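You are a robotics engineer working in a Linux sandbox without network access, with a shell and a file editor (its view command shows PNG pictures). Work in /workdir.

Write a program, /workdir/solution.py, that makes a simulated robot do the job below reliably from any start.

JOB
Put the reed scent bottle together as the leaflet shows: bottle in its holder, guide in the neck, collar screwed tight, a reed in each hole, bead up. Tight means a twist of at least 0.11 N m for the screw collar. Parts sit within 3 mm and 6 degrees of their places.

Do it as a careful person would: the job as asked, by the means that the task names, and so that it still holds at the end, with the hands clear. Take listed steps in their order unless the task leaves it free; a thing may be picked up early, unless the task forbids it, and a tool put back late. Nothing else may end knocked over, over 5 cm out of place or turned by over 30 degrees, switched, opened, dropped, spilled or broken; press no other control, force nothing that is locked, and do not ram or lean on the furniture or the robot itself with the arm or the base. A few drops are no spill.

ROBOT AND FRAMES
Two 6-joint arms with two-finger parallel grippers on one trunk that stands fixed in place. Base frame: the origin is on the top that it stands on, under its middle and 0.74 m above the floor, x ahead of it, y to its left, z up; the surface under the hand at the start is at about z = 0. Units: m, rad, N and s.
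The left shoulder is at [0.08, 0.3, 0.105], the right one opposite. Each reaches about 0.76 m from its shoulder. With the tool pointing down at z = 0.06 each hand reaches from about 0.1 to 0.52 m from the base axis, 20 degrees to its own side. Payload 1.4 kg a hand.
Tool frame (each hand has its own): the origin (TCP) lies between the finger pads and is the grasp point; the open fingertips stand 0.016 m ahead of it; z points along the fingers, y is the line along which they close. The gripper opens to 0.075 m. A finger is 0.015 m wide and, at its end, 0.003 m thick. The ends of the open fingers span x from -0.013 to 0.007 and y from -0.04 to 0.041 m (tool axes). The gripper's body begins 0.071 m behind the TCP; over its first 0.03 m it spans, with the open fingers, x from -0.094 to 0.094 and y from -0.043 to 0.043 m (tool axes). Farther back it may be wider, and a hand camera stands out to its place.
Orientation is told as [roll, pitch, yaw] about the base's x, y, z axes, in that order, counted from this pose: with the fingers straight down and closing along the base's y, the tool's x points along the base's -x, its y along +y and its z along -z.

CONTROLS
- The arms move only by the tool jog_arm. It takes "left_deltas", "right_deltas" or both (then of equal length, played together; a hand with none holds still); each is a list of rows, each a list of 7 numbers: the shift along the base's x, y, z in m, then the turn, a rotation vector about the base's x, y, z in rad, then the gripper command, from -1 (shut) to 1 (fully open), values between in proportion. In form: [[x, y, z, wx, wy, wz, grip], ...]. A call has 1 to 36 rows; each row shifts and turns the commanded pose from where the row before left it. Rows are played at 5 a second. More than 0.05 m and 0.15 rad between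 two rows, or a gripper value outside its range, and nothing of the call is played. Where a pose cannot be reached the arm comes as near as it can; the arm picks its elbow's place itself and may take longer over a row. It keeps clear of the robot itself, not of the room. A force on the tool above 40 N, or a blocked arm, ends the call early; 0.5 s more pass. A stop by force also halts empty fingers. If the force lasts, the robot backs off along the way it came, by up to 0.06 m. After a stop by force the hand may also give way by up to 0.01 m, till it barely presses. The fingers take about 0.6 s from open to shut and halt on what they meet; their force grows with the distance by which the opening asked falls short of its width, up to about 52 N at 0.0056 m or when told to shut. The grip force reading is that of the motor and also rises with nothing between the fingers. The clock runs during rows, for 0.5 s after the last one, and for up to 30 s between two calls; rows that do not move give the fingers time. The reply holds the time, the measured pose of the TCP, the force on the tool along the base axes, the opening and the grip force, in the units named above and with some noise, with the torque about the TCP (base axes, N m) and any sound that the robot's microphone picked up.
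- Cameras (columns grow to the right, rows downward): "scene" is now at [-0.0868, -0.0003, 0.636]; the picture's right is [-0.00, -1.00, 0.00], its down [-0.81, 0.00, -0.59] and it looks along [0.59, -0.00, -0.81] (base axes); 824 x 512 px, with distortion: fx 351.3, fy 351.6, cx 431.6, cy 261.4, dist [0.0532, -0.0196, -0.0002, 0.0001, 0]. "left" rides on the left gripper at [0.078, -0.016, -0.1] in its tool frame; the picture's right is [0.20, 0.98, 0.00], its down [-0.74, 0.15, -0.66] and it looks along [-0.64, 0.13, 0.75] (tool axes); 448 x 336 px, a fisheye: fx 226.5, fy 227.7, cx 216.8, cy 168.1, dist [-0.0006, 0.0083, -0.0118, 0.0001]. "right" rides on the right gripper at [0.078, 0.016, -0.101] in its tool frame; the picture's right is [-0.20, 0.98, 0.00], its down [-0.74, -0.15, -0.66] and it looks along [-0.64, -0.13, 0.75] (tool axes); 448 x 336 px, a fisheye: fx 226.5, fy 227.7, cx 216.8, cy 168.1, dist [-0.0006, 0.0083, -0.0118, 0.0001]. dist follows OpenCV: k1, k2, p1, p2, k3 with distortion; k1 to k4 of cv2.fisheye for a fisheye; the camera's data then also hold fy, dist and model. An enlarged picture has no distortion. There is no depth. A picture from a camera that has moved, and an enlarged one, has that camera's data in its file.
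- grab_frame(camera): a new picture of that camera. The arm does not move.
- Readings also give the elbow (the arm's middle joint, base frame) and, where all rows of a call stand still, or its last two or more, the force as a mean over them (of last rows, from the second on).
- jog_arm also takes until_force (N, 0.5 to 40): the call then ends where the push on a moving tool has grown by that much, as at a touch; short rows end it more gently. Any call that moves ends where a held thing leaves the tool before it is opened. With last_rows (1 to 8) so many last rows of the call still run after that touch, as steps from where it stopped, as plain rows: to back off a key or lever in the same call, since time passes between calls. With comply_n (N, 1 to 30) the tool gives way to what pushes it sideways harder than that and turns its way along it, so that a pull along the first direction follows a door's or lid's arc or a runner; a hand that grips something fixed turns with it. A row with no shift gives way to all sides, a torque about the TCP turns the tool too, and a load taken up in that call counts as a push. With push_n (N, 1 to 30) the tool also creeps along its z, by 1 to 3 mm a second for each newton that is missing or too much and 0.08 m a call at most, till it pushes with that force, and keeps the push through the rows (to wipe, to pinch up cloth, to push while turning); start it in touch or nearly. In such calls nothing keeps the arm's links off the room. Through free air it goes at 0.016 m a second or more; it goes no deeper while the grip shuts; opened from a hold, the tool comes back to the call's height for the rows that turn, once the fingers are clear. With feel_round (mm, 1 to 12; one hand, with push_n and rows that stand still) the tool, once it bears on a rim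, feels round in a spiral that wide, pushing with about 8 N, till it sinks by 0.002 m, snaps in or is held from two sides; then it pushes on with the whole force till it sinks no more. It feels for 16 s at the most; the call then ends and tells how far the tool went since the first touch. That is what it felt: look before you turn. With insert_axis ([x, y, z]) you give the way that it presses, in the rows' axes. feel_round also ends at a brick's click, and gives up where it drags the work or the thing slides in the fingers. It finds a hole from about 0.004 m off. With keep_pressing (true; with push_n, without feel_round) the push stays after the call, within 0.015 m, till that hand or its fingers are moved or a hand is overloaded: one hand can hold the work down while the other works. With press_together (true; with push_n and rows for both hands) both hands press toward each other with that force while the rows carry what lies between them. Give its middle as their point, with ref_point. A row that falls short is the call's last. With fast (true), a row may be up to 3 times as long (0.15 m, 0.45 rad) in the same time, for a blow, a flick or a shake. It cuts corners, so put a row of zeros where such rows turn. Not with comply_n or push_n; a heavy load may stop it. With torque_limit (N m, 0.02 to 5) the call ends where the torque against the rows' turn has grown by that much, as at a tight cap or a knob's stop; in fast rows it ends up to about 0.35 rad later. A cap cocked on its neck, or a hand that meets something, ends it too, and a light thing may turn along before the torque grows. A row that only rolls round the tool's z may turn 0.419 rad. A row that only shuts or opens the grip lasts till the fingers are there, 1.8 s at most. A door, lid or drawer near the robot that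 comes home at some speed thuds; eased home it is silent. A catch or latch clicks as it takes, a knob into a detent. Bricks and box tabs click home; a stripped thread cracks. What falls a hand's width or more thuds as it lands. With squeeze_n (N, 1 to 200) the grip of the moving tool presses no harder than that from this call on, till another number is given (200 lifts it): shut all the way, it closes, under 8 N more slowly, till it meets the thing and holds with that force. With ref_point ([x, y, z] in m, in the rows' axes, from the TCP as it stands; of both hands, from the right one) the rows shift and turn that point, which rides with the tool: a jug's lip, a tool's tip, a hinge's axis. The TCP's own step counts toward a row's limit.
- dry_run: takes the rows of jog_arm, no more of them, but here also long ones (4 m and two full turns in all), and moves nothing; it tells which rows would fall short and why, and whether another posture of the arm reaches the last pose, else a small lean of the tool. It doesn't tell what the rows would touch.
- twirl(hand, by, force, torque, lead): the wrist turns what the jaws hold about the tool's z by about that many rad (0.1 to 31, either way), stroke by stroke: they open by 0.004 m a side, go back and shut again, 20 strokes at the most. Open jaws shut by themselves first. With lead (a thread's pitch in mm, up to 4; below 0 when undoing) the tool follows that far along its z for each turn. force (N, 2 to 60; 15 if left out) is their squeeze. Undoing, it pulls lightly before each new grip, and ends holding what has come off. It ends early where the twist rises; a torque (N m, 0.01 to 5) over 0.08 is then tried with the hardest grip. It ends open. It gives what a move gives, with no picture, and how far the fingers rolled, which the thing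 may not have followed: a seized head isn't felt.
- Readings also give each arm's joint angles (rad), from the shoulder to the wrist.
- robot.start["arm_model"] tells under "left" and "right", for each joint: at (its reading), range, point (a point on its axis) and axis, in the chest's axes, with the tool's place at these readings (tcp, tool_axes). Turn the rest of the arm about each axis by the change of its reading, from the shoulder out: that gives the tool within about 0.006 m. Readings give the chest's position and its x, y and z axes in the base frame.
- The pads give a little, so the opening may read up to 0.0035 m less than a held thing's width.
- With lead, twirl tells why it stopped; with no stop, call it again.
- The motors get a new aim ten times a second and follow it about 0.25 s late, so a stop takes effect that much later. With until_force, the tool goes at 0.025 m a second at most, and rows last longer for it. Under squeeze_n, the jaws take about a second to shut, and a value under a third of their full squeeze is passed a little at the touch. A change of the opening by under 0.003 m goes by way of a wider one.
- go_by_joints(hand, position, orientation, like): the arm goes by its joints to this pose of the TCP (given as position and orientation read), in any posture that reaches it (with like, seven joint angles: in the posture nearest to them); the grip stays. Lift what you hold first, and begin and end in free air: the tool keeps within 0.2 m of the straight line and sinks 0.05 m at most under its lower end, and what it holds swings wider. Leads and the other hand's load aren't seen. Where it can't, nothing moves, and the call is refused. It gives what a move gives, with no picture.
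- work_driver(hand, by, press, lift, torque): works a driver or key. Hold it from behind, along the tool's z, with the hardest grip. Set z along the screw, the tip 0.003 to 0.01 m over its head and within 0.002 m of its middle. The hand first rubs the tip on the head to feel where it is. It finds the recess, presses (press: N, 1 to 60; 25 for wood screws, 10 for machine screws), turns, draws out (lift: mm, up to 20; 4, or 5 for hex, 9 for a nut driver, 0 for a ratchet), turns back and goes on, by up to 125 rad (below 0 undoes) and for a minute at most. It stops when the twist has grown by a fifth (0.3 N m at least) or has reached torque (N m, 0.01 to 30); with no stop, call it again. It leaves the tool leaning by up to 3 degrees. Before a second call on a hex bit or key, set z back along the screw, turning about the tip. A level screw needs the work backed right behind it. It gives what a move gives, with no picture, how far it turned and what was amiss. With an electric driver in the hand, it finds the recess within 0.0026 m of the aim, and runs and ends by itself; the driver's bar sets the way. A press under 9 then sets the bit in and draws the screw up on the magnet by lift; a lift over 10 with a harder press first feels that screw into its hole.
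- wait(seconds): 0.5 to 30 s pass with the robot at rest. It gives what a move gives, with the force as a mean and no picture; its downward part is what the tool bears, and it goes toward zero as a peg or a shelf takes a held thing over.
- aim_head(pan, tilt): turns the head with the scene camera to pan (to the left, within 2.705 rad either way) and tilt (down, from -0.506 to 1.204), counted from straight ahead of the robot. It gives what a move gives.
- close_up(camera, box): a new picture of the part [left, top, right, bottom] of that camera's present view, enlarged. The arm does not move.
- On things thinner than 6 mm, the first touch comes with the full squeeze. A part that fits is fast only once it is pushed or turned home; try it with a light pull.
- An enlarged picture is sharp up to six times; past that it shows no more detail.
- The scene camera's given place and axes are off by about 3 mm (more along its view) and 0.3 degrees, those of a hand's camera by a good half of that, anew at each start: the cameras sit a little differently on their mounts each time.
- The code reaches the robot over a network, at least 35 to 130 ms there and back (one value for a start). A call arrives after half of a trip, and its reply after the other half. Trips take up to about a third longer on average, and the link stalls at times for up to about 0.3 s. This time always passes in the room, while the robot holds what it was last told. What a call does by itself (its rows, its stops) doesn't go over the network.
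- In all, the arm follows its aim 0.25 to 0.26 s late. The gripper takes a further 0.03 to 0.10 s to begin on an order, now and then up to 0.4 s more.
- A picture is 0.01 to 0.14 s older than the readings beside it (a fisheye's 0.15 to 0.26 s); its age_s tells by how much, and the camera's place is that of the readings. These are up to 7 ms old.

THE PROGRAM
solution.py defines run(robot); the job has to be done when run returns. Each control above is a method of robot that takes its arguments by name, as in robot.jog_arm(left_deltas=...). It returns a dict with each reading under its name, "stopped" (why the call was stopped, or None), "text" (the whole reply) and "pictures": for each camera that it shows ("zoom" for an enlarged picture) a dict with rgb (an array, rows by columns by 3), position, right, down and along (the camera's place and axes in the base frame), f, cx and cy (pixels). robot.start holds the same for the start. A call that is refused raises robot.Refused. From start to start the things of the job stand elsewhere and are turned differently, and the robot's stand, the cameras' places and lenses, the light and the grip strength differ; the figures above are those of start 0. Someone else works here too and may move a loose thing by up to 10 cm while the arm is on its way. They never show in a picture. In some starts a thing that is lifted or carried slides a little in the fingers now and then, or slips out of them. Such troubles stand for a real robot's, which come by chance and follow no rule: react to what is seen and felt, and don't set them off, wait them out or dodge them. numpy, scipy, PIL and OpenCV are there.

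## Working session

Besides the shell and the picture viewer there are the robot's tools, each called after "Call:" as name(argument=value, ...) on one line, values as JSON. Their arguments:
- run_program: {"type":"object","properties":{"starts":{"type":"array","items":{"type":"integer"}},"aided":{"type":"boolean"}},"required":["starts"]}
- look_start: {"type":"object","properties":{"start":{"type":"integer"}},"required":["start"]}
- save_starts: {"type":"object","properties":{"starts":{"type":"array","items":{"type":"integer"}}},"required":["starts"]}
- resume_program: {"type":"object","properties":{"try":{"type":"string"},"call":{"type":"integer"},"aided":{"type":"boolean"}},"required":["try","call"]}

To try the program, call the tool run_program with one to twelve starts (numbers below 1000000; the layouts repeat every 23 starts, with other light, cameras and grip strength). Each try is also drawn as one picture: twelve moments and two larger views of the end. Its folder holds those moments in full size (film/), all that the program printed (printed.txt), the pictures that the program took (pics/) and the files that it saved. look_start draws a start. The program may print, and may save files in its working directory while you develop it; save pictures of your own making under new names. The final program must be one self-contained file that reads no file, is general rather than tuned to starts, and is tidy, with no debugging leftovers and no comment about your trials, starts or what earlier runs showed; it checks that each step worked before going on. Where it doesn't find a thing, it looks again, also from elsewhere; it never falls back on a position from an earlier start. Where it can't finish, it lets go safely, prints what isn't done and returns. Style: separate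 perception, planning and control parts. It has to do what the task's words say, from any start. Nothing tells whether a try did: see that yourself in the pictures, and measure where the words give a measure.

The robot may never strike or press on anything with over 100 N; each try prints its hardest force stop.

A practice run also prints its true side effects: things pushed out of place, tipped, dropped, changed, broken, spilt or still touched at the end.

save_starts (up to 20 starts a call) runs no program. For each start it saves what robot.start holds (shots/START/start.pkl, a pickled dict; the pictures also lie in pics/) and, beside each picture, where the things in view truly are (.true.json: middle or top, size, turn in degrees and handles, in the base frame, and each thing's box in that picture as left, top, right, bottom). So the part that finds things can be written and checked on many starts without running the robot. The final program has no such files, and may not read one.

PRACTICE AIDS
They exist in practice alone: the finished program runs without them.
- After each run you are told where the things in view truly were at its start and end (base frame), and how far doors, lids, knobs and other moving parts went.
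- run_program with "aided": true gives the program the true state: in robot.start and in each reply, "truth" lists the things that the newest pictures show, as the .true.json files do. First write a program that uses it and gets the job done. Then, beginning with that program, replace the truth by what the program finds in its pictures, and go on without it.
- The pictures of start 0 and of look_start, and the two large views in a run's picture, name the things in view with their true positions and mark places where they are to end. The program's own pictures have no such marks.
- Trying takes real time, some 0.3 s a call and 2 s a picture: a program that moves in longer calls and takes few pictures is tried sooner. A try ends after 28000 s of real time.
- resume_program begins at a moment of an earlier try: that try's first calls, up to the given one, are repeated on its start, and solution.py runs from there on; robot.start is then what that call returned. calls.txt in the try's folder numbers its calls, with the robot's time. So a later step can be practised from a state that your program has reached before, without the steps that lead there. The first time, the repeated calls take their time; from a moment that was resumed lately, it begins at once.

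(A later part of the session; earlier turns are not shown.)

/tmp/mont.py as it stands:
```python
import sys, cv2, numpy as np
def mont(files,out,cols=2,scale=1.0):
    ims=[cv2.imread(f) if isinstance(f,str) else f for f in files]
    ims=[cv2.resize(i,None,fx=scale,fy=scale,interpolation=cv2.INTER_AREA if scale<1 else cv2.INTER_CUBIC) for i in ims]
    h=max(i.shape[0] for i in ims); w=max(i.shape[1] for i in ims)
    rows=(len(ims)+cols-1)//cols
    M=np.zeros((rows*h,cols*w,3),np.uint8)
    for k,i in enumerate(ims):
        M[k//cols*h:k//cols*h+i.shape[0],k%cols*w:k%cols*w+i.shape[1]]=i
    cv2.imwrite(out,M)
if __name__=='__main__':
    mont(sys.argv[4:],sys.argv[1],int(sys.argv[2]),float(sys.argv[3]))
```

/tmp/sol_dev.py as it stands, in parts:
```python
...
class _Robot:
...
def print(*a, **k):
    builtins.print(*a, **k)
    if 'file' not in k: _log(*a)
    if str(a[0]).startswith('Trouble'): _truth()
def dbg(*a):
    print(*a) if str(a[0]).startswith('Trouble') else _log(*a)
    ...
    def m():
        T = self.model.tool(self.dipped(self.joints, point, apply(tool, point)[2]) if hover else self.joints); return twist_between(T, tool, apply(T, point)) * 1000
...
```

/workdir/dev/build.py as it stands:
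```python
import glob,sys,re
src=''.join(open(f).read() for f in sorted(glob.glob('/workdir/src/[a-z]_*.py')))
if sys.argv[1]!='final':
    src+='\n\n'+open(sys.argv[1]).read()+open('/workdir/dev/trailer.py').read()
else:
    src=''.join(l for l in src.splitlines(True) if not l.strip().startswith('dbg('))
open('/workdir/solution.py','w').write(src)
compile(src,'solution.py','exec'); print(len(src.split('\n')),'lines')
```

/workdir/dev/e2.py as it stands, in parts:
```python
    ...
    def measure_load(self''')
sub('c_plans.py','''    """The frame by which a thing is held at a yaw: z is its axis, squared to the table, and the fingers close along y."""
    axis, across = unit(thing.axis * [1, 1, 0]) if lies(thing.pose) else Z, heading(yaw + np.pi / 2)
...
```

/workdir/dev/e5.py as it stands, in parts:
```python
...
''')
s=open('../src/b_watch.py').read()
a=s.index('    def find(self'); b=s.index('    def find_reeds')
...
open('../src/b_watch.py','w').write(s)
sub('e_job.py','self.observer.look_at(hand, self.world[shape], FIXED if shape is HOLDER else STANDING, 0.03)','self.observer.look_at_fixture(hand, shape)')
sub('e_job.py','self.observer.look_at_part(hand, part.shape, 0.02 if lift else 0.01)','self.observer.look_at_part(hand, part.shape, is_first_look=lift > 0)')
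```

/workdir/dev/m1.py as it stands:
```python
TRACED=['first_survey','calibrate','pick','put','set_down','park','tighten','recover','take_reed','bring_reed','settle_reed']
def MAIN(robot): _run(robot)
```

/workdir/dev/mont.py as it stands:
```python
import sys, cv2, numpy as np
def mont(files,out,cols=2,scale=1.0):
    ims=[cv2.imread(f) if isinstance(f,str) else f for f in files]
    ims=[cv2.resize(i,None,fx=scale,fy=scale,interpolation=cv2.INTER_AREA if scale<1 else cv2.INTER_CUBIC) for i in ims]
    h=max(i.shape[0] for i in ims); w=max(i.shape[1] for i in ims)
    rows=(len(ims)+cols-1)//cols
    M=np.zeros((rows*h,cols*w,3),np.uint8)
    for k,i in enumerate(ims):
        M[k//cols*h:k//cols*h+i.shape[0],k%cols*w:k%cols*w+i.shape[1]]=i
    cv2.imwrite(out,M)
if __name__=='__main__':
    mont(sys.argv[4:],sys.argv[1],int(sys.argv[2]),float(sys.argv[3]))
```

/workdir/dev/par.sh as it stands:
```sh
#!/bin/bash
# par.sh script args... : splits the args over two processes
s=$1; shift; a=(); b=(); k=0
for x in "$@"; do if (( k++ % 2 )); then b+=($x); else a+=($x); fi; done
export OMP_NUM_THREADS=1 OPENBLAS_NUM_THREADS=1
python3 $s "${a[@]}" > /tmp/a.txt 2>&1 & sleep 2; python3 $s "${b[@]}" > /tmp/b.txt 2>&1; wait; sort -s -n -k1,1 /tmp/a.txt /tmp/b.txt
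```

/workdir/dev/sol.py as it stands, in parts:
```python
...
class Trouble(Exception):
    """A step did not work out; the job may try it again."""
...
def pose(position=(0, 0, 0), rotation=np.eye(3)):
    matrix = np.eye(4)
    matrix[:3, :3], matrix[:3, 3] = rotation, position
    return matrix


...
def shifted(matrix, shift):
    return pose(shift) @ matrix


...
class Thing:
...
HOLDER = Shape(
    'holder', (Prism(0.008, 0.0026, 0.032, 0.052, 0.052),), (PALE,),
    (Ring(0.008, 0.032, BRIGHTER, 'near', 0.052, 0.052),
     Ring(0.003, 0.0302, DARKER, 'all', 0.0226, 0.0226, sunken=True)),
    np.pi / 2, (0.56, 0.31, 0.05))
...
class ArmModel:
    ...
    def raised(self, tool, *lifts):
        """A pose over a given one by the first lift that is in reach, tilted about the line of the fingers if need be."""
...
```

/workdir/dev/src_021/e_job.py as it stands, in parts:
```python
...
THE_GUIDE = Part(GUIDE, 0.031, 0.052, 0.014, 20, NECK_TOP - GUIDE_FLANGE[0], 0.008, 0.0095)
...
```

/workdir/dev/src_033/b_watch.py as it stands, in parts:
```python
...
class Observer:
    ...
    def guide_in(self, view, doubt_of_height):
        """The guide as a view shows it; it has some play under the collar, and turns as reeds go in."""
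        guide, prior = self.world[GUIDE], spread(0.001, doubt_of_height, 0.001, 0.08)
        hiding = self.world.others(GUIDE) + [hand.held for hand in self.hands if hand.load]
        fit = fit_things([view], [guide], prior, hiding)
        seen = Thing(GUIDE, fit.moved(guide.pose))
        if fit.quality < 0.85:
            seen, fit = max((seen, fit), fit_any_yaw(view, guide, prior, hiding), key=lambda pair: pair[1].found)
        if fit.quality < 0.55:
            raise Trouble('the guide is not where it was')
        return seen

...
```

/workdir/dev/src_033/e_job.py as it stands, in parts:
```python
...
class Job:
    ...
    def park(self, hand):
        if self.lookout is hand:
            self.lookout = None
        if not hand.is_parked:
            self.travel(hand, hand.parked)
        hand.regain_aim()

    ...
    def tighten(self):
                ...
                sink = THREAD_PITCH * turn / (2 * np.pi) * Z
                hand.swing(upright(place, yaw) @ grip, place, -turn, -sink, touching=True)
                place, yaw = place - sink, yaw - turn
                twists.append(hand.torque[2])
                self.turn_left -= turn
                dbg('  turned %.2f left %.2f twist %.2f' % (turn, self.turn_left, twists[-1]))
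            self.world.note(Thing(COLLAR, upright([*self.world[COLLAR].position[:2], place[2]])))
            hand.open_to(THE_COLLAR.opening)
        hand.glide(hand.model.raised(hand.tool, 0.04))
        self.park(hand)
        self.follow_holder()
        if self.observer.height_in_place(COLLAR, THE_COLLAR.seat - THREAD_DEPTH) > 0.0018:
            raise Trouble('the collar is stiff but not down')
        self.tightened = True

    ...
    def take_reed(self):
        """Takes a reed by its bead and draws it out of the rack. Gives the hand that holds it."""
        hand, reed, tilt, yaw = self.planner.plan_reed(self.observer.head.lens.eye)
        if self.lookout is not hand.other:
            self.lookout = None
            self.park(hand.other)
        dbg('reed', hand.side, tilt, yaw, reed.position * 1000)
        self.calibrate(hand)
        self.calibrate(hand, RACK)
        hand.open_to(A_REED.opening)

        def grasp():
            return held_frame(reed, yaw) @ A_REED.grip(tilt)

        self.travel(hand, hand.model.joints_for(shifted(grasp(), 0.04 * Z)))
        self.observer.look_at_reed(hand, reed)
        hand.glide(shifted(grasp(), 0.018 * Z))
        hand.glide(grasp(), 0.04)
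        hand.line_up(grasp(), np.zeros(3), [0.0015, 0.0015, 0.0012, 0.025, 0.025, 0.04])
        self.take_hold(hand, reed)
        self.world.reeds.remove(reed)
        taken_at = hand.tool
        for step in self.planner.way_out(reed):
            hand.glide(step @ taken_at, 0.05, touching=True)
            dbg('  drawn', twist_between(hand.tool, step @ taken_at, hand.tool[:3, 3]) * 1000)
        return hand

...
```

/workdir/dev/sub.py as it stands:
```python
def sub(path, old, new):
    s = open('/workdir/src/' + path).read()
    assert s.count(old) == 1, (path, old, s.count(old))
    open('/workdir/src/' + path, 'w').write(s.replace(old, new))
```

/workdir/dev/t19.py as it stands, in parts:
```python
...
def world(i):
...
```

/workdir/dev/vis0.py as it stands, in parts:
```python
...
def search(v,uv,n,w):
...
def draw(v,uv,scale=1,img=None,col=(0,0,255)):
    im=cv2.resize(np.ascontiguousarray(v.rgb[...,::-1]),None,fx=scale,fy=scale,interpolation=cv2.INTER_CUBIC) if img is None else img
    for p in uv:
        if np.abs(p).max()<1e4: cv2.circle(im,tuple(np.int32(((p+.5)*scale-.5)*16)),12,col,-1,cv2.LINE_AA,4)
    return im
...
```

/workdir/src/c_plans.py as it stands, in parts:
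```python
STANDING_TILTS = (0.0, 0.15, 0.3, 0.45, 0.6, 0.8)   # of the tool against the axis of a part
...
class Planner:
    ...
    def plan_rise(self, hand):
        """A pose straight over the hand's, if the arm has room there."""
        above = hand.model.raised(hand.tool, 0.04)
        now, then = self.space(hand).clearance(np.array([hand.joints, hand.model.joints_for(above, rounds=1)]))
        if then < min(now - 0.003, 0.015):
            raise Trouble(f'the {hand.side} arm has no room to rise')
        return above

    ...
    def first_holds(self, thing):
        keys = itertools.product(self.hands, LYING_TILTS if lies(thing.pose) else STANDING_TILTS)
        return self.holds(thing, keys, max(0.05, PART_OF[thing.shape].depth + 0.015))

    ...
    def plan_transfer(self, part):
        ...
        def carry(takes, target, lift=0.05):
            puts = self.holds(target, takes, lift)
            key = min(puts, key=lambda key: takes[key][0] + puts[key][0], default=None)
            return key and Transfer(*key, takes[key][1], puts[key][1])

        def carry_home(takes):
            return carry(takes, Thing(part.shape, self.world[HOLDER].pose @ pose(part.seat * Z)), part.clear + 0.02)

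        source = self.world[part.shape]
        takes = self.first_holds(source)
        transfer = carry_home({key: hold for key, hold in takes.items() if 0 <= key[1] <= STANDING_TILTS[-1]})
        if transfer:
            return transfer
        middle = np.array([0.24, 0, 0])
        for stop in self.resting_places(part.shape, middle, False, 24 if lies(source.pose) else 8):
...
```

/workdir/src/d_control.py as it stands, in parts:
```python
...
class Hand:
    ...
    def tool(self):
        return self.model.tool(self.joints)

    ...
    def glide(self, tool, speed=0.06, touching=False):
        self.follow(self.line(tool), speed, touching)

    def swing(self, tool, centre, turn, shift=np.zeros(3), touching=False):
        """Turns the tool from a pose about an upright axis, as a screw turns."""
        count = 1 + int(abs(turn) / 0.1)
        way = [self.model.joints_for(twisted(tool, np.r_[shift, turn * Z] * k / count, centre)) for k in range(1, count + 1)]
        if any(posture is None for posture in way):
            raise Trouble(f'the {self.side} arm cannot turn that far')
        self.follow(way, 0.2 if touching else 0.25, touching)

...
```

```bash
cd /workdir/dev; d=../runs/036_start141/dbg; e=../runs/036_start150/dbg; grep -E "^\[(5[4-9]|[6-9][0-9]|1[01][0-9]) " ../runs/036_start141/log.txt | cut -c1-150 | grep -v any_yaw | head -60; python3 mont.py /tmp/m.png 3 1 $d/048_*_0.jpg $d/049_*_0.jpg $e/193_*_0.jpg
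```

```text
[54 107s] park right
[56 114s]   fit 033_holder_holder_is_near q 0.99 n 90 [ 0.  -0.  -0.1 -1.4  0.2 -0.2] sd [0.2 0.1 0.4 3.  2.  1.6]
[58 114s]   fit 036_collar_height_in_place q 0.19 n 33 [ 0.2  0.3  1.5 -9.5 -6.8  0. ] sd [ 0.4  0.2  0.8  7.8  8.1 30. ]
[60 114s] find rack  [ 198.8 -335.8   22. ] q 0.88
[61 114s] find guide  [ 17.2 -99.2  11.2] q 0.98
[62 114s] find collar  [193.8 129.1   9.5] q 0.96
[64 114s] reeds 5 5
[66 114s] find guide  [ 17.2 -99.2  11.2] q 0.99
[66 114s] guide right 0.8 1.2808818099877441 0.7345274254557783 None
[66 114s] calibrate right
[66 114s] pick right guide  
[67 128s]   way (0.032, 0.35, 0) None
[67 128s]   way (0.028, 0.15, 0) None
[67 128s]   way (0.022, 0.1, 100) None
[67 128s]   way (0.014, 0.1, 200) 3
[70 151s]   fit 044_guide_register q 1.00 n 204 [-1.1  3.   2.3  7.6  2.9 -4.9] sd [0.1 0.3 0.1 3.  3.  6.5]
[72 154s]   fit 045_guide_register q 0.91 n 186 [ 0.   0.8  1.1  5.2  3.7 -3.4] sd [0.1 0.3 0.1 2.5 2.4 9.1]
[73 156s]   line_up 0 calls [ 0.4 -0.3  0.7  2.1 -3.7 -0.9] -> [ 0.4 -0.3  0.7  2.1 -3.7 -0.9]
[74 159s]   grip width 30.2 force 15.9
[76 162s]   fit 046_guide_fitted q 0.90 n 26 [ 0.5 -0.4  0.4  0.1 -0.8  0.3] sd [0.2 0.3 0.1 5.6 4.3 6.2]
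[76 162s]   fit 047_guide_fitted q 0.93 n 26 [ 0.4 -0.7  0.5  1.4 -0.3 -0. ] sd [ 0.2  0.5  0.2 18.2  6.7  6.2]
[76 162s] put right guide 
[76 162s]   way (0.032, 0.35, 0) None
[76 162s]   way (0.028, 0.15, 0) None
[76 162s]   way (0.022, 0.1, 100) 4
[79 174s]   fit 048_holder_register q 1.00 n 43 [ 0.4 -1.1 -1.6 -5.3 -1.7 -0.9] sd [0.2 0.1 0.2 2.8 3.  2.5]
[79 174s]   fit 049_guide_fitted q 0.19 n 5 [-0.1  0.1 -0.6 -0.2 -0.8  0.3] sd [0.3 0.2 0.2 5.4 5.7 6.4]
[79 174s]   fit 050_guide_fitted q 0.50 n 9 [ 7.3  7.3 -0.2 -4.1  1.8  0.8] sd [ 1.3  0.8  0.7 29.7 33.9  6.5]
[79 174s] Trouble: the guide is not in the fingers as it was.
[79 174s]    truth bottle [0.25, -0.13, 0.056] 0.0 0; guide [0.249, -0.129, 0.132] -50.0 0; reed [0.165, -0.277, 0.089] -39.0 2; reed [0.183, -0.307, 
[79 174s] CHECKPOINT rec2
[79 174s] recover
[79 174s] park left
[80 177s] set_down right guide 
[80 177s]   way (0.032, 0.35, 0) None
[80 177s]   way (0.028, 0.15, 0) None
[80 177s]   way (0.022, 0.1, 100) 3
[85 200s] park right
[87 208s]   fit 051_holder_holder_is_near q 0.99 n 90 [ 0.1  0.  -0.2 -1.2  0.   0.2] sd [0.2 0.1 0.4 3.1 2.  1.6]
[89 208s]   fit 054_collar_height_in_place q 0.15 n 27 [ 0.2  0.4  0.8  1.8  0.1 -0.1] sd [ 0.4  0.2  0.8  7.8  8.  30. ]
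[91 208s] find rack  [ 198.8 -335.8   22. ] q 0.85
[92 208s] find guide  [243.1  23.   11. ] q 0.99
[93 208s] find collar  [193.8 129.1   9.5] q 0.96
[95 208s] reeds 5 5
[97 208s] find guide  [243.1  23.   11. ] q 0.99
[97 208s] guide right 0.0 2.555067254364558 -0.5158489721581117 None
[97 208s] calibrate right
[97 208s] pick right guide  
[101 228s]   fit 062_guide_register q 0.96 n 220 [ 2.   0.2  0.9  8.5  1.4 -0.3] sd [0.1 0.1 0.2 4.3 4.2 3.9]
[103 231s]   fit 063_guide_register q 0.86 n 194 [-0.4  0.2 -0.3  0.9  1.9  2.3] sd [0.1 0.1 0.2 4.  3.9 4.2]
[105 235s]   line_up 1 calls [-1.2 -0.7 -2.3 -3.8  9.5  0.4] -> [-1.1  1.2  0.1 -0.4  7.4  0.3]
[106 237s]   grip width 30.4 force 16.5
[108 240s]   fit 064_guide_fitted q 0.73 n 125 [-0.4  0.1  0.1  0.8  1.   0.1] sd [0.1 0.1 0.2 3.7 3.6 3.9]
[108 240s]   fit 065_guide_fitted q 0.73 n 125 [-0.4  0.2  0.1  1.7  2.1  0.1] sd [0.1 0.1 0.2 4.1 4.3 3.9]
[108 240s] put right guide 
[111 253s]   fit 066_holder_register q 1.00 n 74 [-1.3 -0.6 -0.5  0.1  7.2  2.3] sd [0.1 0.1 0.2 4.2 2.9 1.6]
[111 253s]   fit 067_guide_fitted q 0.66 n 111 [ 1.3 -0.3  0.1  2.1  1.4 -0. ] sd [0.1 0.1 0.2 4.4 4.5 4.8]
[111 253s]   fit 068_guide_fitted q 0.64 n 107 [ 1.6 -0.6 -0.4 -0.3 -3.   0.5] sd [0.2 0.2 0.3 5.3 6.6 4.9]
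[113 256s]   fit 069_holder_register q 1.00 n 85 [-0.8  0.4 -0.  -1.2  1.2  3.4] sd [0.1 0.1 0.2 3.6 2.6 1.4]
[113 256s]   fit 070_guide_fitted q 0.66 n 112 [ 0.3  0.2  0.   0.2 -0.8 -2. ] sd [0.1 0.1 0.2 4.4 4.4 4.9]
```

View /tmp/m.png

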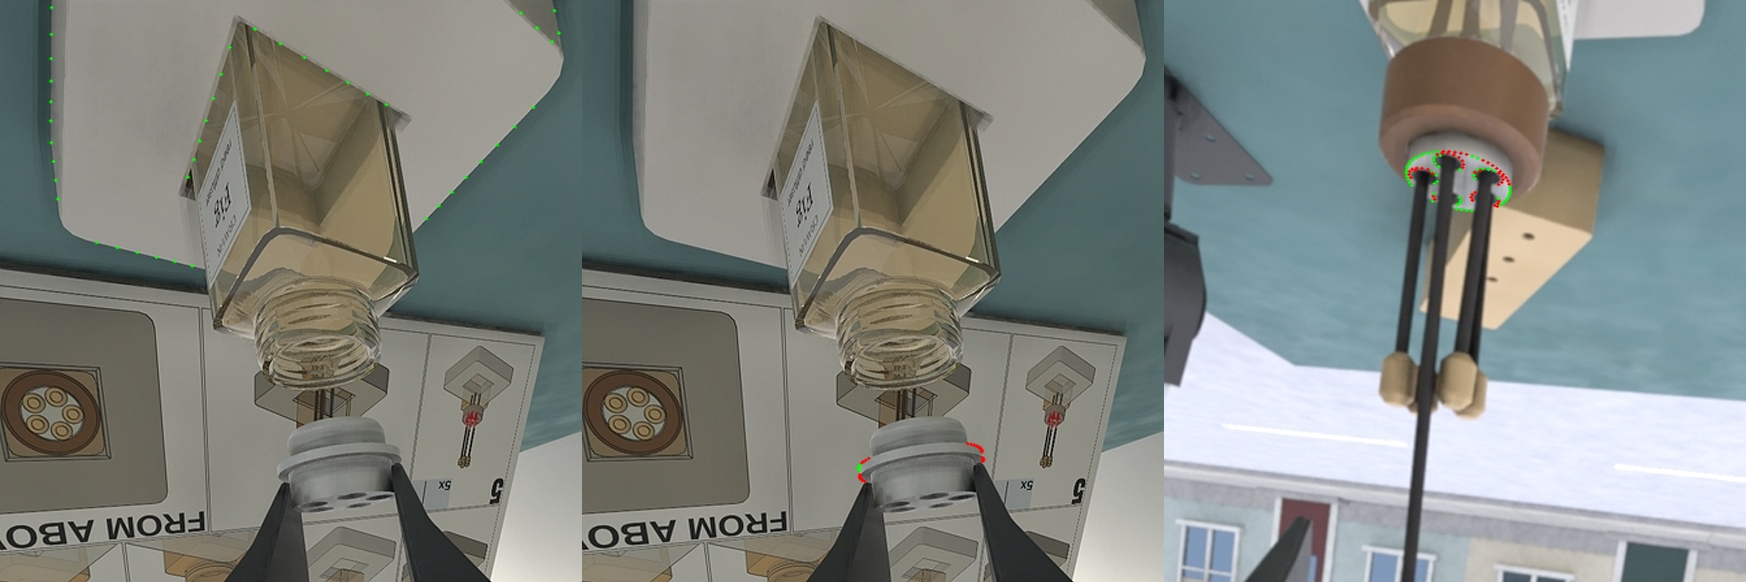

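```bash
cd /workdir/dev; python3 - <<'E'
from sub import sub
sub('b_watch.py','''        if fit.quality < 0.55:
            raise Trouble('the guide is not where it was')''','''        if fit.quality < 0.42:
            raise Trouble('the guide is not where it was')''')
sub('c_plans.py','''        def carry_home(takes):
            return carry(takes, Thing(part.shape, self.world[HOLDER].pose @ pose(part.seat * Z)), part.clear + 0.02)

        source = self.world[part.shape]
        takes = self.first_holds(source)
        transfer = carry_home({key: hold for key, hold in takes.items() if 0 <= key[1] <= STANDING_TILTS[-1]})
''','''        def carry_home(takes):
            steepest = 0.6 if part is THE_GUIDE else 0.8    # the hand's camera has to see the guide's holes
            return carry({key: hold for key, hold in takes.items() if 0 <= key[1] <= steepest},
                         Thing(part.shape, self.world[HOLDER].pose @ pose(part.seat * Z)), part.clear + 0.02)

        source = self.world[part.shape]
        takes = self.first_holds(source)
        transfer = carry_home(takes)
''')
sub('c_plans.py','''above = hand.model.raised(hand.tool, 0.04)''','''above = hand.model.raised(hand.tool, 0.04, 0.02)''')
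sub('e_job.py','''        hand.glide(hand.model.raised(hand.tool, 0.04))
        self.park(hand)''','''        hand.glide(hand.model.raised(hand.tool, 0.04, 0.03, 0.02))
        self.park(hand)''')
sub('e_job.py','''            hand.glide(step @ taken_at, 0.05, touching=True)
''','''            hand.draw(step @ taken_at)
''')
sub('d_control.py','''    def swing(self''','''    def draw(self, tool):
        """Glides with a load that may rub, aiming higher where the arm stays low."""
        aim = tool
        for _ in range(3):
            self.glide(aim, 0.05, touching=True)
            shortfall = tool[2, 3] - self.tool[2, 3]
            dbg('  shortfall %.1f' % (shortfall * 1000)) if shortfall > 0.007 else None
            if shortfall < 0.007:
                return
            aim = shifted(aim, shortfall * Z)
        raise Trouble(f'the {self.side} arm does not rise with its load')

    def swing(self''')
E
cat > t57.py <<'E'
import glob,re,numpy as np
for f in sorted(glob.glob('/workdir/runs/0[23]*_start*/log.txt')):
    run=int(re.search(r'runs/(\d+)',f).group(1)); s=int(re.search(r'start(\d+)',f).group(1))
    if run<26 or s%23!=19: continue
    print(run,s,[float(m.split()[2]) for m in re.findall(r'drawn \[(.*)\]',open(f).read())])
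E
python3 t57.py
```

```text
27 111 [0.6, -0.5, 1.0, 1.2, -0.9, -0.0, 1.9, -2.1, 2.5, 2.7, -1.2, 2.5, 0.6, -0.4, 1.5]
29 134 [-0.5, -0.0, 2.0, 0.9, -0.5, 2.1, 1.1, -0.7, 2.8, 0.8, -0.4, 1.9, 2.5, -0.9, 0.6]
33 111 [0.7, 0.1, 1.4, 1.9, 0.1, 4.6, 0.6, -2.6, -0.6, 1.4, -1.0, 1.5, 2.0, -2.4, 1.5]
36 157 [-0.0, 0.4, 1.4, 0.1, -1.7, 0.7, 1.3, -2.1, 1.5, 1.9, -3.1, -0.3, 3.7, -2.2, 2.8]
```

```bash
cd /workdir; python3 dev/build.py dev/m1.py; cd dev; ./par.sh t33.py 3 7
```

```text
2755 lines
3 28s 239 br0.00 gr0.15 cr0.15 rr0.75  0.01 0.6 rr0.75  0.03 0.6 rl1.20  0.00 1.6 rl1.05  0.06 1.6 rl1.20  0.10 1.6
7 20s 240 bl0.80 gr0.15 cr0.30 rr0.90  -0.1 1.0 rr0.90  -0.0 1.0 rr0.90  -0.0 1.0 rr0.90  -0.0 1.0 rr0.90  0.00 1.0
```

Call:
run_program(starts=[187,141,154,155,156,158,159,160,161,162,163,166], aided=true)

```text
start 187: the program ran to its end; ended at 714 s after 338 calls; force stops 0; side effects: none; picture: runs/037_start187/film.png
truly, at the start (base frame, m): diffuser bottle middle [0.126, -0.015, 0.044], turned 75.0 degrees; reed guide middle [0.081, -0.085, 0.011], turned -20.0 degrees; diffuser reed middle [0.165, -0.277, 0.089], turned -49.0 degrees; diffuser reed middle [0.184, -0.307, 0.089], turned -61.0 degrees; diffuser reed middle [0.199, -0.336, 0.089], turned -60.0 degrees; diffuser reed middle [0.217, -0.366, 0.089], turned -60.0 degrees; diffuser reed middle [0.234, -0.396, 0.089], turned -60.0 degrees; screw collar middle [0.196, 0.129, 0.01], turned 146.0 degrees; reed rack middle [0.201, -0.335, 0.022], turned -60.0 degrees; bottle holder middle [0.25, -0.13, 0.016], turned -90.0 degrees; leaflet middle [0.452, -0.06, 0.133], turned -82.0 degrees
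truly, at the end (base frame, m): diffuser bottle middle [0.25, -0.13, 0.056], turned -1.0 degrees; reed guide middle [0.25, -0.13, 0.102], turned -54.0 degrees; diffuser reed middle [0.256, -0.122, 0.098], turned -34.0 degrees; diffuser reed middle [0.26, -0.134, 0.099], turned -34.0 degrees; diffuser reed middle [0.251, -0.141, 0.099], turned 23.0 degrees; diffuser reed middle [0.244, -0.121, 0.099], turned 19.0 degrees; diffuser reed middle [0.24, -0.133, 0.099], turned 25.0 degrees; screw collar middle [0.25, -0.13, 0.098], turned 116.0 degrees; reed rack middle [0.201, -0.335, 0.022], turned -60.0 degrees
Done: the reed scent bottle is put together.

start 141: the program ran to its end; ended at 662 s after 331 calls; force stops 0; side effects: none; picture: runs/037_start141/film.png
truly, at the start (base frame, m): diffuser bottle middle [0.126, -0.015, 0.044], turned 75.0 degrees; reed guide middle [0.081, -0.085, 0.011], turned -20.0 degrees; diffuser reed middle [0.165, -0.277, 0.089], turned -39.0 degrees; diffuser reed middle [0.183, -0.307, 0.089], turned -61.0 degrees; diffuser reed middle [0.201, -0.336, 0.089], turned -61.0 degrees; diffuser reed middle [0.218, -0.364, 0.089], turned -60.0 degrees; diffuser reed middle [0.233, -0.396, 0.089], turned -60.0 degrees; screw collar middle [0.196, 0.129, 0.01], turned 146.0 degrees; reed rack middle [0.201, -0.335, 0.022], turned -60.0 degrees; bottle holder middle [0.25, -0.13, 0.016], turned -90.0 degrees; leaflet middle [0.452, -0.06, 0.133], turned -82.0 degrees
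truly, at the end (base frame, m): diffuser bottle middle [0.25, -0.13, 0.056], turned -2.0 degrees; reed guide middle [0.25, -0.13, 0.102], turned -23.0 degrees; diffuser reed middle [0.261, -0.128, 0.099], turned -24.0 degrees; diffuser reed middle [0.251, -0.12, 0.099], turned -33.0 degrees; diffuser reed middle [0.256, -0.14, 0.099], turned 24.0 degrees; diffuser reed middle [0.241, -0.126, 0.099], turned 19.0 degrees; diffuser reed middle [0.244, -0.138, 0.099], turned 24.0 degrees; screw collar middle [0.25, -0.13, 0.098], turned 115.0 degrees; reed rack middle [0.199, -0.335, 0.022], turned -59.0 degrees
Done: the reed scent bottle is put together.

start 154: the program ran to its end; ended at 664 s after 350 calls; force stops 0; side effects: none; picture: runs/037_start154/film.png
truly, at the start (base frame, m): diffuser bottle middle [0.371, 0.391, 0.044], turned -129.0 degrees; reed guide middle [0.224, 0.052, 0.011], turned -53.0 degrees; diffuser reed middle [0.232, -0.048, 0.089], turned -61.0 degrees; diffuser reed middle [0.249, -0.077, 0.089], turned -61.0 degrees; diffuser reed middle [0.265, -0.107, 0.089], turned -61.0 degrees; diffuser reed middle [0.282, -0.137, 0.089], turned -61.0 degrees; diffuser reed middle [0.299, -0.166, 0.089], turned -61.0 degrees; screw collar middle [0.211, 0.393, 0.01], turned 25.0 degrees; bottle holder middle [0.35, 0.12, 0.016], turned -90.0 degrees; leaflet middle [0.593, 0.199, 0.133], turned -77.0 degrees; reed rack middle [0.266, -0.106, 0.022], turned -61.0 degrees
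truly, at the end (base frame, m): diffuser bottle middle [0.35, 0.12, 0.056], turned 179.0 degrees; reed guide middle [0.35, 0.12, 0.102], turned -41.0 degrees; diffuser reed middle [0.342, 0.127, 0.099], turned -57.0 degrees; diffuser reed middle [0.341, 0.114, 0.099], turned -98.0 degrees; diffuser reed middle [0.354, 0.129, 0.099], turned -47.0 degrees; diffuser reed middle [0.353, 0.109, 0.098], turned -27.0 degrees; diffuser reed middle [0.36, 0.118, 0.099], turned -34.0 degrees; screw collar middle [0.35, 0.12, 0.098], turned -35.0 degrees
Trouble: the left camera does not show the collar where it was.
Done: the reed scent bottle is put together.

start 155: the program ran to its end; ended at 624 s after 330 calls; force stops 0; side effects: none; picture: runs/037_start155/film.png
truly, at the start (base frame, m): diffuser bottle middle [0.184, -0.005, 0.044], turned 44.0 degrees; reed guide middle [0.235, -0.082, 0.011], turned 30.0 degrees; diffuser reed middle [0.27, -0.194, 0.089], turned -54.0 degrees; diffuser reed middle [0.29, -0.219, 0.089], turned -54.0 degrees; diffuser reed middle [0.31, -0.25, 0.089], turned -55.0 degrees; diffuser reed middle [0.329, -0.277, 0.089], turned -54.0 degrees; diffuser reed middle [0.349, -0.305, 0.089], turned -54.0 degrees; screw collar middle [0.291, 0.202, 0.01], turned -48.0 degrees; reed rack middle [0.311, -0.248, 0.022], turned -54.0 degrees; bottle holder middle [0.35, -0.08, 0.016], turned -90.0 degrees; leaflet middle [0.586, -0.147, 0.133], turned -97.0 degrees
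truly, at the end (base frame, m): diffuser bottle middle [0.35, -0.08, 0.056], turned -2.0 degrees; reed guide middle [0.35, -0.08, 0.102], turned 9.0 degrees; diffuser reed middle [0.34, -0.081, 0.099], turned -40.0 degrees; diffuser reed middle [0.346, -0.071, 0.098], turned -36.0 degrees; diffuser reed middle [0.348, -0.091, 0.099], turned -37.0 degrees; diffuser reed middle [0.36, -0.085, 0.099], turned 22.0 degrees; diffuser reed middle [0.358, -0.073, 0.099], turned -15.0 degrees; screw collar middle [0.35, -0.08, 0.098], turned -80.0 degrees; reed rack middle [0.31, -0.249, 0.022], turned -54.0 degrees
Done: the reed scent bottle is put together.

start 156: the program ran to its end; ended at 677 s after 346 calls; force stops 0; side effects: none; picture: runs/037_start156/film.png
truly, at the start (base frame, m): diffuser bottle middle [0.337, 0.256, 0.044], turned 59.0 degrees; reed guide middle [0.21, 0.118, 0.011], turned 66.0 degrees; diffuser reed middle [0.292, -0.026, 0.089], turned -116.0 degrees; diffuser reed middle [0.278, -0.057, 0.089], turned -116.0 degrees; diffuser reed middle [0.263, -0.087, 0.089], turned -116.0 degrees; diffuser reed middle [0.248, -0.118, 0.089], turned -116.0 degrees; diffuser reed middle [0.233, -0.148, 0.089], turned -116.0 degrees; screw collar middle [0.363, 0.398, 0.01], turned -48.0 degrees; bottle holder middle [0.35, 0.12, 0.016], turned -90.0 degrees; reed rack middle [0.264, -0.087, 0.022], turned -116.0 degrees; leaflet middle [0.573, 0.034, 0.133], turned -102.0 degrees
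truly, at the end (base frame, m): diffuser bottle middle [0.35, 0.12, 0.056], turned -1.0 degrees; reed guide middle [0.35, 0.12, 0.102], turned 68.0 degrees; diffuser reed middle [0.34, 0.12, 0.098], turned -108.0 degrees; diffuser reed middle [0.348, 0.129, 0.099], turned -123.0 degrees; diffuser reed middle [0.346, 0.11, 0.099], turned -120.0 degrees; diffuser reed middle [0.359, 0.125, 0.099], turned -117.0 degrees; diffuser reed middle [0.359, 0.113, 0.099], turned -118.0 degrees; screw collar middle [0.35, 0.12, 0.098], turned -99.0 degrees
Trouble: missed once
Done: the reed scent bottle is put together.

start 158: the program ran to its end; ended at 632 s after 311 calls; force stops 0; side effects: none; picture: runs/037_start158/film.png
truly, at the start (base frame, m): diffuser bottle middle [0.417, -0.134, 0.044], turned 128.0 degrees; reed guide middle [0.185, -0.32, 0.011], turned -98.0 degrees; diffuser reed middle [0.348, -0.246, 0.089], turned -82.0 degrees; diffuser reed middle [0.353, -0.28, 0.089], turned -82.0 degrees; diffuser reed middle [0.357, -0.314, 0.089], turned -82.0 degrees; diffuser reed middle [0.362, -0.348, 0.089], turned -82.0 degrees; diffuser reed middle [0.367, -0.381, 0.089], turned -82.0 degrees; screw collar middle [0.195, -0.027, 0.01], turned 169.0 degrees; reed rack middle [0.359, -0.313, 0.022], turned -82.0 degrees; bottle holder middle [0.3, -0.13, 0.016], turned -90.0 degrees; leaflet middle [0.575, -0.057, 0.133], turned -90.0 degrees
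truly, at the end (base frame, m): diffuser bottle middle [0.3, -0.13, 0.056], turned 88.0 degrees; reed guide middle [0.3, -0.13, 0.102], turned -25.0 degrees; diffuser reed middle [0.305, -0.139, 0.099], turned -58.0 degrees; diffuser reed middle [0.292, -0.138, 0.099], turned -45.0 degrees; diffuser reed middle [0.31, -0.128, 0.099], turned -42.0 degrees; diffuser reed middle [0.29, -0.126, 0.098], turned 27.0 degrees; diffuser reed middle [0.301, -0.12, 0.099], turned -31.0 degrees; screw collar middle [0.3, -0.13, 0.098], turned 141.0 degrees; reed rack middle [0.358, -0.313, 0.022], turned -80.0 degrees
Trouble: the right camera does not show the collar where it was.
Done: the reed scent bottle is put together.

start 159: the program ran to its end; ended at 638 s after 311 calls; force stops 0; side effects: none; picture: runs/037_start159/film.png
truly, at the start (base frame, m): diffuser bottle middle [0.177, 0.071, 0.044], turned -157.0 degrees; reed guide middle [0.091, -0.056, 0.011], turned 156.0 degrees; diffuser reed middle [0.37, -0.273, 0.089], turned -120.0 degrees; diffuser reed middle [0.353, -0.303, 0.089], turned -120.0 degrees; diffuser reed middle [0.336, -0.332, 0.089], turned -120.0 degrees; diffuser reed middle [0.319, -0.362, 0.089], turned -120.0 degrees; diffuser reed middle [0.303, -0.391, 0.089], turned -120.0 degrees; screw collar middle [0.3, 0.138, 0.01], turned -36.0 degrees; reed rack middle [0.338, -0.333, 0.022], turned -120.0 degrees; leaflet middle [0.542, -0.129, 0.133], turned -89.0 degrees
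truly, at the end (base frame, m): diffuser bottle middle [0.25, -0.13, 0.056], turned 88.0 degrees; reed guide middle [0.25, -0.13, 0.102], turned 137.0 degrees; diffuser reed middle [0.259, -0.125, 0.099], turned -83.0 degrees; diffuser reed middle [0.257, -0.138, 0.099], turned -120.0 degrees; diffuser reed middle [0.248, -0.12, 0.099], turned -114.0 degrees; diffuser reed middle [0.24, -0.129, 0.099], turned -64.0 degrees; diffuser reed middle [0.246, -0.14, 0.099], turned -59.0 degrees; screw collar middle [0.25, -0.13, 0.098], turned -60.0 degrees; reed rack middle [0.338, -0.333, 0.022], turned -120.0 degrees
Done: the reed scent bottle is put together.

start 160: the program ran to its end; ended at 653 s after 346 calls; force stops 0; side effects: none; picture: runs/037_start160/film.png
truly, at the start (base frame, m): diffuser bottle middle [0.205, 0.079, 0.044], turned -61.0 degrees; reed guide middle [0.276, 0.353, 0.011], turned 68.0 degrees; diffuser reed middle [0.326, 0.017, 0.089], turned -88.0 degrees; diffuser reed middle [0.327, -0.017, 0.089], turned -88.0 degrees; diffuser reed middle [0.328, -0.051, 0.089], turned -88.0 degrees; diffuser reed middle [0.329, -0.085, 0.089], turned -88.0 degrees; diffuser reed middle [0.33, -0.119, 0.089], turned -88.0 degrees; screw collar middle [0.383, 0.236, 0.01], turned -156.0 degrees; bottle holder middle [0.35, 0.12, 0.016], turned -90.0 degrees; reed rack middle [0.33, -0.05, 0.022], turned -88.0 degrees; leaflet middle [0.585, 0.042, 0.133], turned -87.0 degrees
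truly, at the end (base frame, m): diffuser bottle middle [0.35, 0.12, 0.056], turned -1.0 degrees; reed guide middle [0.35, 0.121, 0.102], turned 12.0 degrees; diffuser reed middle [0.345, 0.13, 0.099], turned -110.0 degrees; diffuser reed middle [0.34, 0.118, 0.099], turned -137.0 degrees; diffuser reed middle [0.358, 0.128, 0.099], turned -118.0 degrees; diffuser reed middle [0.349, 0.11, 0.098], turned -124.0 degrees; diffuser reed middle [0.36, 0.116, 0.099], turned -138.0 degrees; screw collar middle [0.35, 0.12, 0.098], turned -178.0 degrees
Trouble: the left camera does not show the guide where it was.
Done: the reed scent bottle is put together.

start 161: the program ran to its end; ended at 735 s after 368 calls; force stops 0; side effects: none; picture: runs/037_start161/film.png
truly, at the start (base frame, m): diffuser bottle middle [0.229, 0.178, 0.044], turned -113.0 degrees; reed guide middle [0.339, 0.388, 0.011], turned 103.0 degrees; diffuser reed middle [0.319, -0.163, 0.089], turned -80.0 degrees; diffuser reed middle [0.325, -0.196, 0.089], turned -80.0 degrees; diffuser reed middle [0.334, -0.228, 0.089], turned -65.0 degrees; diffuser reed middle [0.336, -0.263, 0.089], turned -80.0 degrees; diffuser reed middle [0.342, -0.297, 0.089], turned -80.0 degrees; screw collar middle [0.292, 0.271, 0.01], turned 110.0 degrees; reed rack middle [0.332, -0.229, 0.022], turned -80.0 degrees; leaflet middle [0.591, 0.157, 0.133], turned -77.0 degrees; bottle holder middle [0.35, 0.02, 0.016], turned -90.0 degrees
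truly, at the end (base frame, m): diffuser bottle middle [0.35, 0.02, 0.056], turned -92.0 degrees; reed guide middle [0.35, 0.02, 0.102], turned 23.0 degrees; diffuser reed middle [0.344, 0.028, 0.099], turned -47.0 degrees; diffuser reed middle [0.361, 0.018, 0.099], turned -55.0 degrees; diffuser reed middle [0.356, 0.028, 0.099], turned -33.0 degrees; diffuser reed middle [0.341, 0.016, 0.099], turned -35.0 degrees; diffuser reed middle [0.351, 0.009, 0.099], turned -32.0 degrees; screw collar middle [0.35, 0.02, 0.098], turned 71.0 degrees; reed rack middle [0.332, -0.229, 0.022], turned -80.0 degrees
Done: the reed scent bottle is put together.

start 162: the program ran to its end; ended at 624 s after 313 calls; force stops 0; side effects: none; picture: runs/037_start162/film.png
truly, at the start (base frame, m): diffuser bottle middle [0.231, 0.047, 0.044], turned -166.0 degrees; reed guide middle [0.144, -0.116, 0.011], turned 161.0 degrees; diffuser reed middle [0.213, -0.319, 0.089], turned -55.0 degrees; diffuser reed middle [0.233, -0.347, 0.089], turned -55.0 degrees; diffuser reed middle [0.252, -0.375, 0.089], turned -55.0 degrees; diffuser reed middle [0.272, -0.403, 0.089], turned -55.0 degrees; diffuser reed middle [0.291, -0.431, 0.089], turned -55.0 degrees; screw collar middle [0.24, 0.18, 0.01], turned 15.0 degrees; reed rack middle [0.253, -0.373, 0.022], turned -55.0 degrees; leaflet middle [0.516, -0.096, 0.133], turned -81.0 degrees
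truly, at the end (base frame, m): diffuser bottle middle [0.3, -0.18, 0.056], turned 89.0 degrees; reed guide middle [0.3, -0.18, 0.102], turned 112.0 degrees; diffuser reed middle [0.31, -0.179, 0.099], turned -49.0 degrees; diffuser reed middle [0.303, -0.17, 0.099], turned 15.0 degrees; diffuser reed middle [0.303, -0.19, 0.099], turned 21.0 degrees; diffuser reed middle [0.292, -0.186, 0.099], turned 26.0 degrees; diffuser reed middle [0.291, -0.175, 0.099], turned -14.0 degrees; screw collar middle [0.3, -0.18, 0.098], turned -30.0 degrees; reed rack middle [0.253, -0.373, 0.022], turned -55.0 degrees
Done: the reed scent bottle is put together.

start 163: the program ran to its end; ended at 692 s after 363 calls; force stops 0; side effects: none; picture: runs/037_start163/film.png
truly, at the start (base frame, m): diffuser bottle middle [0.084, -0.116, 0.044], turned -43.0 degrees; reed guide middle [0.25, 0.068, 0.011], turned 178.0 degrees; diffuser reed middle [0.328, -0.302, 0.089], turned -88.0 degrees; diffuser reed middle [0.329, -0.336, 0.089], turned -88.0 degrees; diffuser reed middle [0.33, -0.37, 0.089], turned -88.0 degrees; diffuser reed middle [0.331, -0.404, 0.089], turned -88.0 degrees; diffuser reed middle [0.332, -0.438, 0.089], turned -88.0 degrees; screw collar middle [0.179, 0.137, 0.01], turned 29.0 degrees; reed rack middle [0.332, -0.369, 0.022], turned -88.0 degrees; leaflet middle [0.495, -0.175, 0.133], turned -88.0 degrees; bottle holder middle [0.2, -0.18, 0.016], turned -90.0 degrees
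truly, at the end (base frame, m): diffuser bottle middle [0.2, -0.18, 0.056], turned -91.0 degrees; reed guide middle [0.2, -0.18, 0.102], turned 142.0 degrees; diffuser reed middle [0.19, -0.18, 0.099], turned -48.0 degrees; diffuser reed middle [0.197, -0.19, 0.099], turned -40.0 degrees; diffuser reed middle [0.198, -0.171, 0.099], turned -34.0 degrees; diffuser reed middle [0.208, -0.187, 0.099], turned 15.0 degrees; diffuser reed middle [0.209, -0.174, 0.098], turned -8.0 degrees; screw collar middle [0.2, -0.18, 0.098], turned -9.0 degrees; reed rack middle [0.332, -0.369, 0.022], turned -88.0 degrees
Trouble: the right camera does not show the guide where it was.
Trouble: missed once
Trouble: missed once
Trouble: missed once
Trouble: the reed missed its hole.
Done: the reed scent bottle is put together.

start 166: the program ran to its end; ended at 604 s after 309 calls; force stops 0; side effects: none; picture: runs/037_start166/film.png
truly, at the start (base frame, m): diffuser bottle middle [0.263, 0.083, 0.044], turned -85.0 degrees; reed guide middle [0.359, -0.024, 0.011], turned 50.0 degrees; diffuser reed middle [0.341, -0.311, 0.089], turned -97.0 degrees; diffuser reed middle [0.336, -0.345, 0.089], turned -97.0 degrees; diffuser reed middle [0.332, -0.378, 0.089], turned -97.0 degrees; diffuser reed middle [0.328, -0.412, 0.089], turned -97.0 degrees; diffuser reed middle [0.324, -0.446, 0.089], turned -97.0 degrees; screw collar middle [0.035, -0.134, 0.01], turned -171.0 degrees; reed rack middle [0.334, -0.378, 0.022], turned -97.0 degrees
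truly, at the end (base frame, m): diffuser bottle middle [0.3, -0.18, 0.056], turned 179.0 degrees; reed guide middle [0.3, -0.18, 0.102], turned 32.0 degrees; diffuser reed middle [0.31, -0.181, 0.099], turned -70.0 degrees; diffuser reed middle [0.302, -0.19, 0.099], turned -62.0 degrees; diffuser reed middle [0.291, -0.185, 0.099], turned -54.0 degrees; diffuser reed middle [0.304, -0.171, 0.099], turned -48.0 degrees; diffuser reed middle [0.292, -0.174, 0.099], turned -44.0 degrees; screw collar middle [0.3, -0.18, 0.098], turned -162.0 degrees; reed rack middle [0.334, -0.378, 0.022], turned -97.0 degrees; leaflet middle [0.518, -0.246, 0.133], turned -88.0 degrees; bottle holder middle [0.3, -0.18, 0.016], turned -90.0 degrees
Done: the reed scent bottle is put together.
```

```bash
cd /workdir/runs; grep -h shortfall 037_*/log.txt; n=$(grep -n "missed once" 037_start163/log.txt | head -1 | cut -d: -f1); sed -n "$((n-22)),$((n+62))p" 037_start163/log.txt | grep -v -E "guide q|truth" | sed -E 's/sd \[[^]]*\]//' | cut -c1-170
```

```text
[260 528s]   shortfall 16.5
[247 510s]   shortfall 16.0
[232 455s]   grip width 10.0 force 20.7
[233 459s]   drawn [ 0.9 -0.5  2.2 -0.6 -1.9  0. ]
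[233 459s] bring_reed right
[233 459s]   approach cost 0.11
[233 459s]   hole 0 yaw 0.69 flaws 1.00 [41.6 17.2 16.8]
[236 464s]   stem 114_stem_measure q 1.00 n 92 [-1.  -0.3  2.5 -6.   3.   0. ]  tip [-1.4 -1.2  2.5]
[240 469s]   stem 115_stem_measure_reed_over q 1.00 n 52 [ 0.3  0.1 -0.  -0.3  3.6 -0. ]  tip [-0.3  0.   0. ]
[243 475s]   line_up 3 calls [  0.8  -0.7   0.   46.  -54.6  -4.5] -> [-0.   0.6  0.   6.1 -9.9 -5. ]
[245 475s]   stem 116_stem_measure_reed_over q 0.98 n 55 [-0.8 -0.2 -0.   1.9 -0.7  0. ]  tip [-0.7  0.1  0. ]
[245 475s]   line_up 0 calls [ 0.7  0.5  0.   4.3 -9.3 -5. ] -> [ 0.7  0.5  0.   4.3 -9.3 -5. ]
[248 478s]   fit 117_guide_guide_in q 0.78 n 97 [ 0.1 -0.1  0.   0.  -0.  -0.4] 
[248 478s]   fit 118_guide_fit_any_yaw q 0.58 n 71 [-0.  -0.1  0.  -0.  -0.  30.8] 
[248 478s]   fit 119_guide_fit_any_yaw q 0.78 n 97 [ 0.1 -0.1  0.   0.  -0.  -0.4] 
[248 478s]   stem 120_stem_measure_reed_over q 0.47 n 42 [ -2.   -2.4   0.  -14.   28.1  -0. ]  tip [-6.3 -4.6  0.1]
[248 478s]   in hole [4.1 3.3 1.5] lean 0.045
[248 478s] Trouble: missed once
[252 484s]   stem 121_stem_measure_reed_over q 0.99 n 70 [  1.5   1.7   0.  -43.9  16.6   0. ]  tip [-1.1 -5.1  0.2]
[256 490s]   line_up 4 calls [ -1.1   4.7   0.   89.8 -60.3  -0.1] -> [ 0.3  0.1  0.  -2.4 -1.1 24.1]
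[258 490s]   stem 122_stem_measure_reed_over q 1.00 n 55 [ 0.1 -1.  -0.   4.7  3.4  0. ]  tip [-0.4 -0.3  0. ]
[258 490s]   line_up 0 calls [ 0.8  0.4  0.  -6.9 -4.6 24.1] -> [ 0.8  0.4  0.  -6.9 -4.6 24.1]
[261 494s]   stem 123_stem_measure_reed_over q 0.97 n 70 [ 0.1  1.5 -0.  -9.2 -6.6  0. ]  tip [1.1 0.1 0. ]
[261 494s]   in hole [2.3 0.6 6.6] lean 0.045
[261 494s] Trouble: missed once
[265 500s]   stem 124_stem_measure_reed_over q 1.00 n 55 [-0.1 -0.2  0.   3.2  9.7 -0. ]  tip [-1.6  0.2  0. ]
[268 505s]   line_up 3 calls [  0.9  -1.    0.   35.1 -55.5   0.5] -> [  0.7  -0.3   0.    3.   -8.7 -15.1]
[270 505s]   stem 125_stem_measure_reed_over q 0.98 n 54 [ 0.3 -0.9 -0.   2.4  0.   0. ]  tip [ 0.3 -0.5  0. ]
[270 505s]   line_up 0 calls [  0.5   0.2   0.    0.7  -8.8 -15.1] -> [  0.5   0.2   0.    0.7  -8.8 -15.1]
[273 508s]   stem 126_stem_measure_reed_over q 0.96 n 75 [-0.3  0.6 -0.  -6.1 -9.6  0. ]  tip [ 1.2 -0.3 -0. ]
[273 508s]   in hole [2.3 0.4 6.5] lean 0.046
[273 508s] Trouble: missed once
[274 512s] Trouble: the reed missed its hole.
[274 512s] CHECKPOINT rec2
[274 512s] recover
[275 515s] park right
[277 527s] park left
[279 534s]   fit 127_holder_holder_is_near q 0.99 n 104 [-0.  -0.  -0.1 -0.8 -0.3 -0.1] 
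[281 534s]   fit 128_rack_fit_any_yaw q 0.85 n 82 [ -0.2   0.4  -0.1  -1.3  -0.5 132.4] 
[281 534s]   fit 129_rack_fit_any_yaw q 0.85 n 82 [-0.1  0.4 -0.2 -1.  -0.3  1. ] 
[281 534s] find rack  [ 338.3 -369.4   21.8] q 0.85
[283 534s] reeds 2 2
[283 534s] bring_reed right
[283 534s]   approach cost 0.02
[283 534s]   hole 0 yaw 0.69 flaws 0.39 [41.6 17.2 16.8]
[287 554s]   fit 130_holder_register q 0.83 n 239 [-5.9  8.3 -2.1 16.9 36.1  5.6] 
[289 554s]   stem 131_stem_measure q 1.00 n 91 [ 1.   0.2  0.3  5.7 11.9  0. ]  tip [-0.9  1.1  0.3]
[293 561s]   stem 132_stem_measure_reed_over q 1.00 n 58 [-0.4  0.2  0.   1.6  0.6 -0. ]  tip [-0.4  0.4  0. ]
[295 566s]   line_up 2 calls [ -0.4  -3.    0.   36.1 -53.1   9.9] -> [ 0.8  0.5  0.  -0.8  1.8 -7. ]
[297 566s]   stem 133_stem_measure_reed_over q 1.00 n 61 [-0.4 -0.5 -0.   0.1 -5.3 -0. ]  tip [ 0.4 -0.5  0. ]
[297 566s]   line_up 0 calls [ 0.3  1.   0.  -0.8  7.  -6.9] -> [ 0.3  1.   0.  -0.8  7.  -6.9]
[300 570s]   stem 134_stem_measure_reed_over q 1.00 n 81 [ 0.4  0.5 -0.  -1.1  7.  -0. ]  tip [-0.7  0.3  0. ]
[300 570s]   in hole [0.9 0.3 6.4] lean 0.040
[303 579s] settle_reed right  
```

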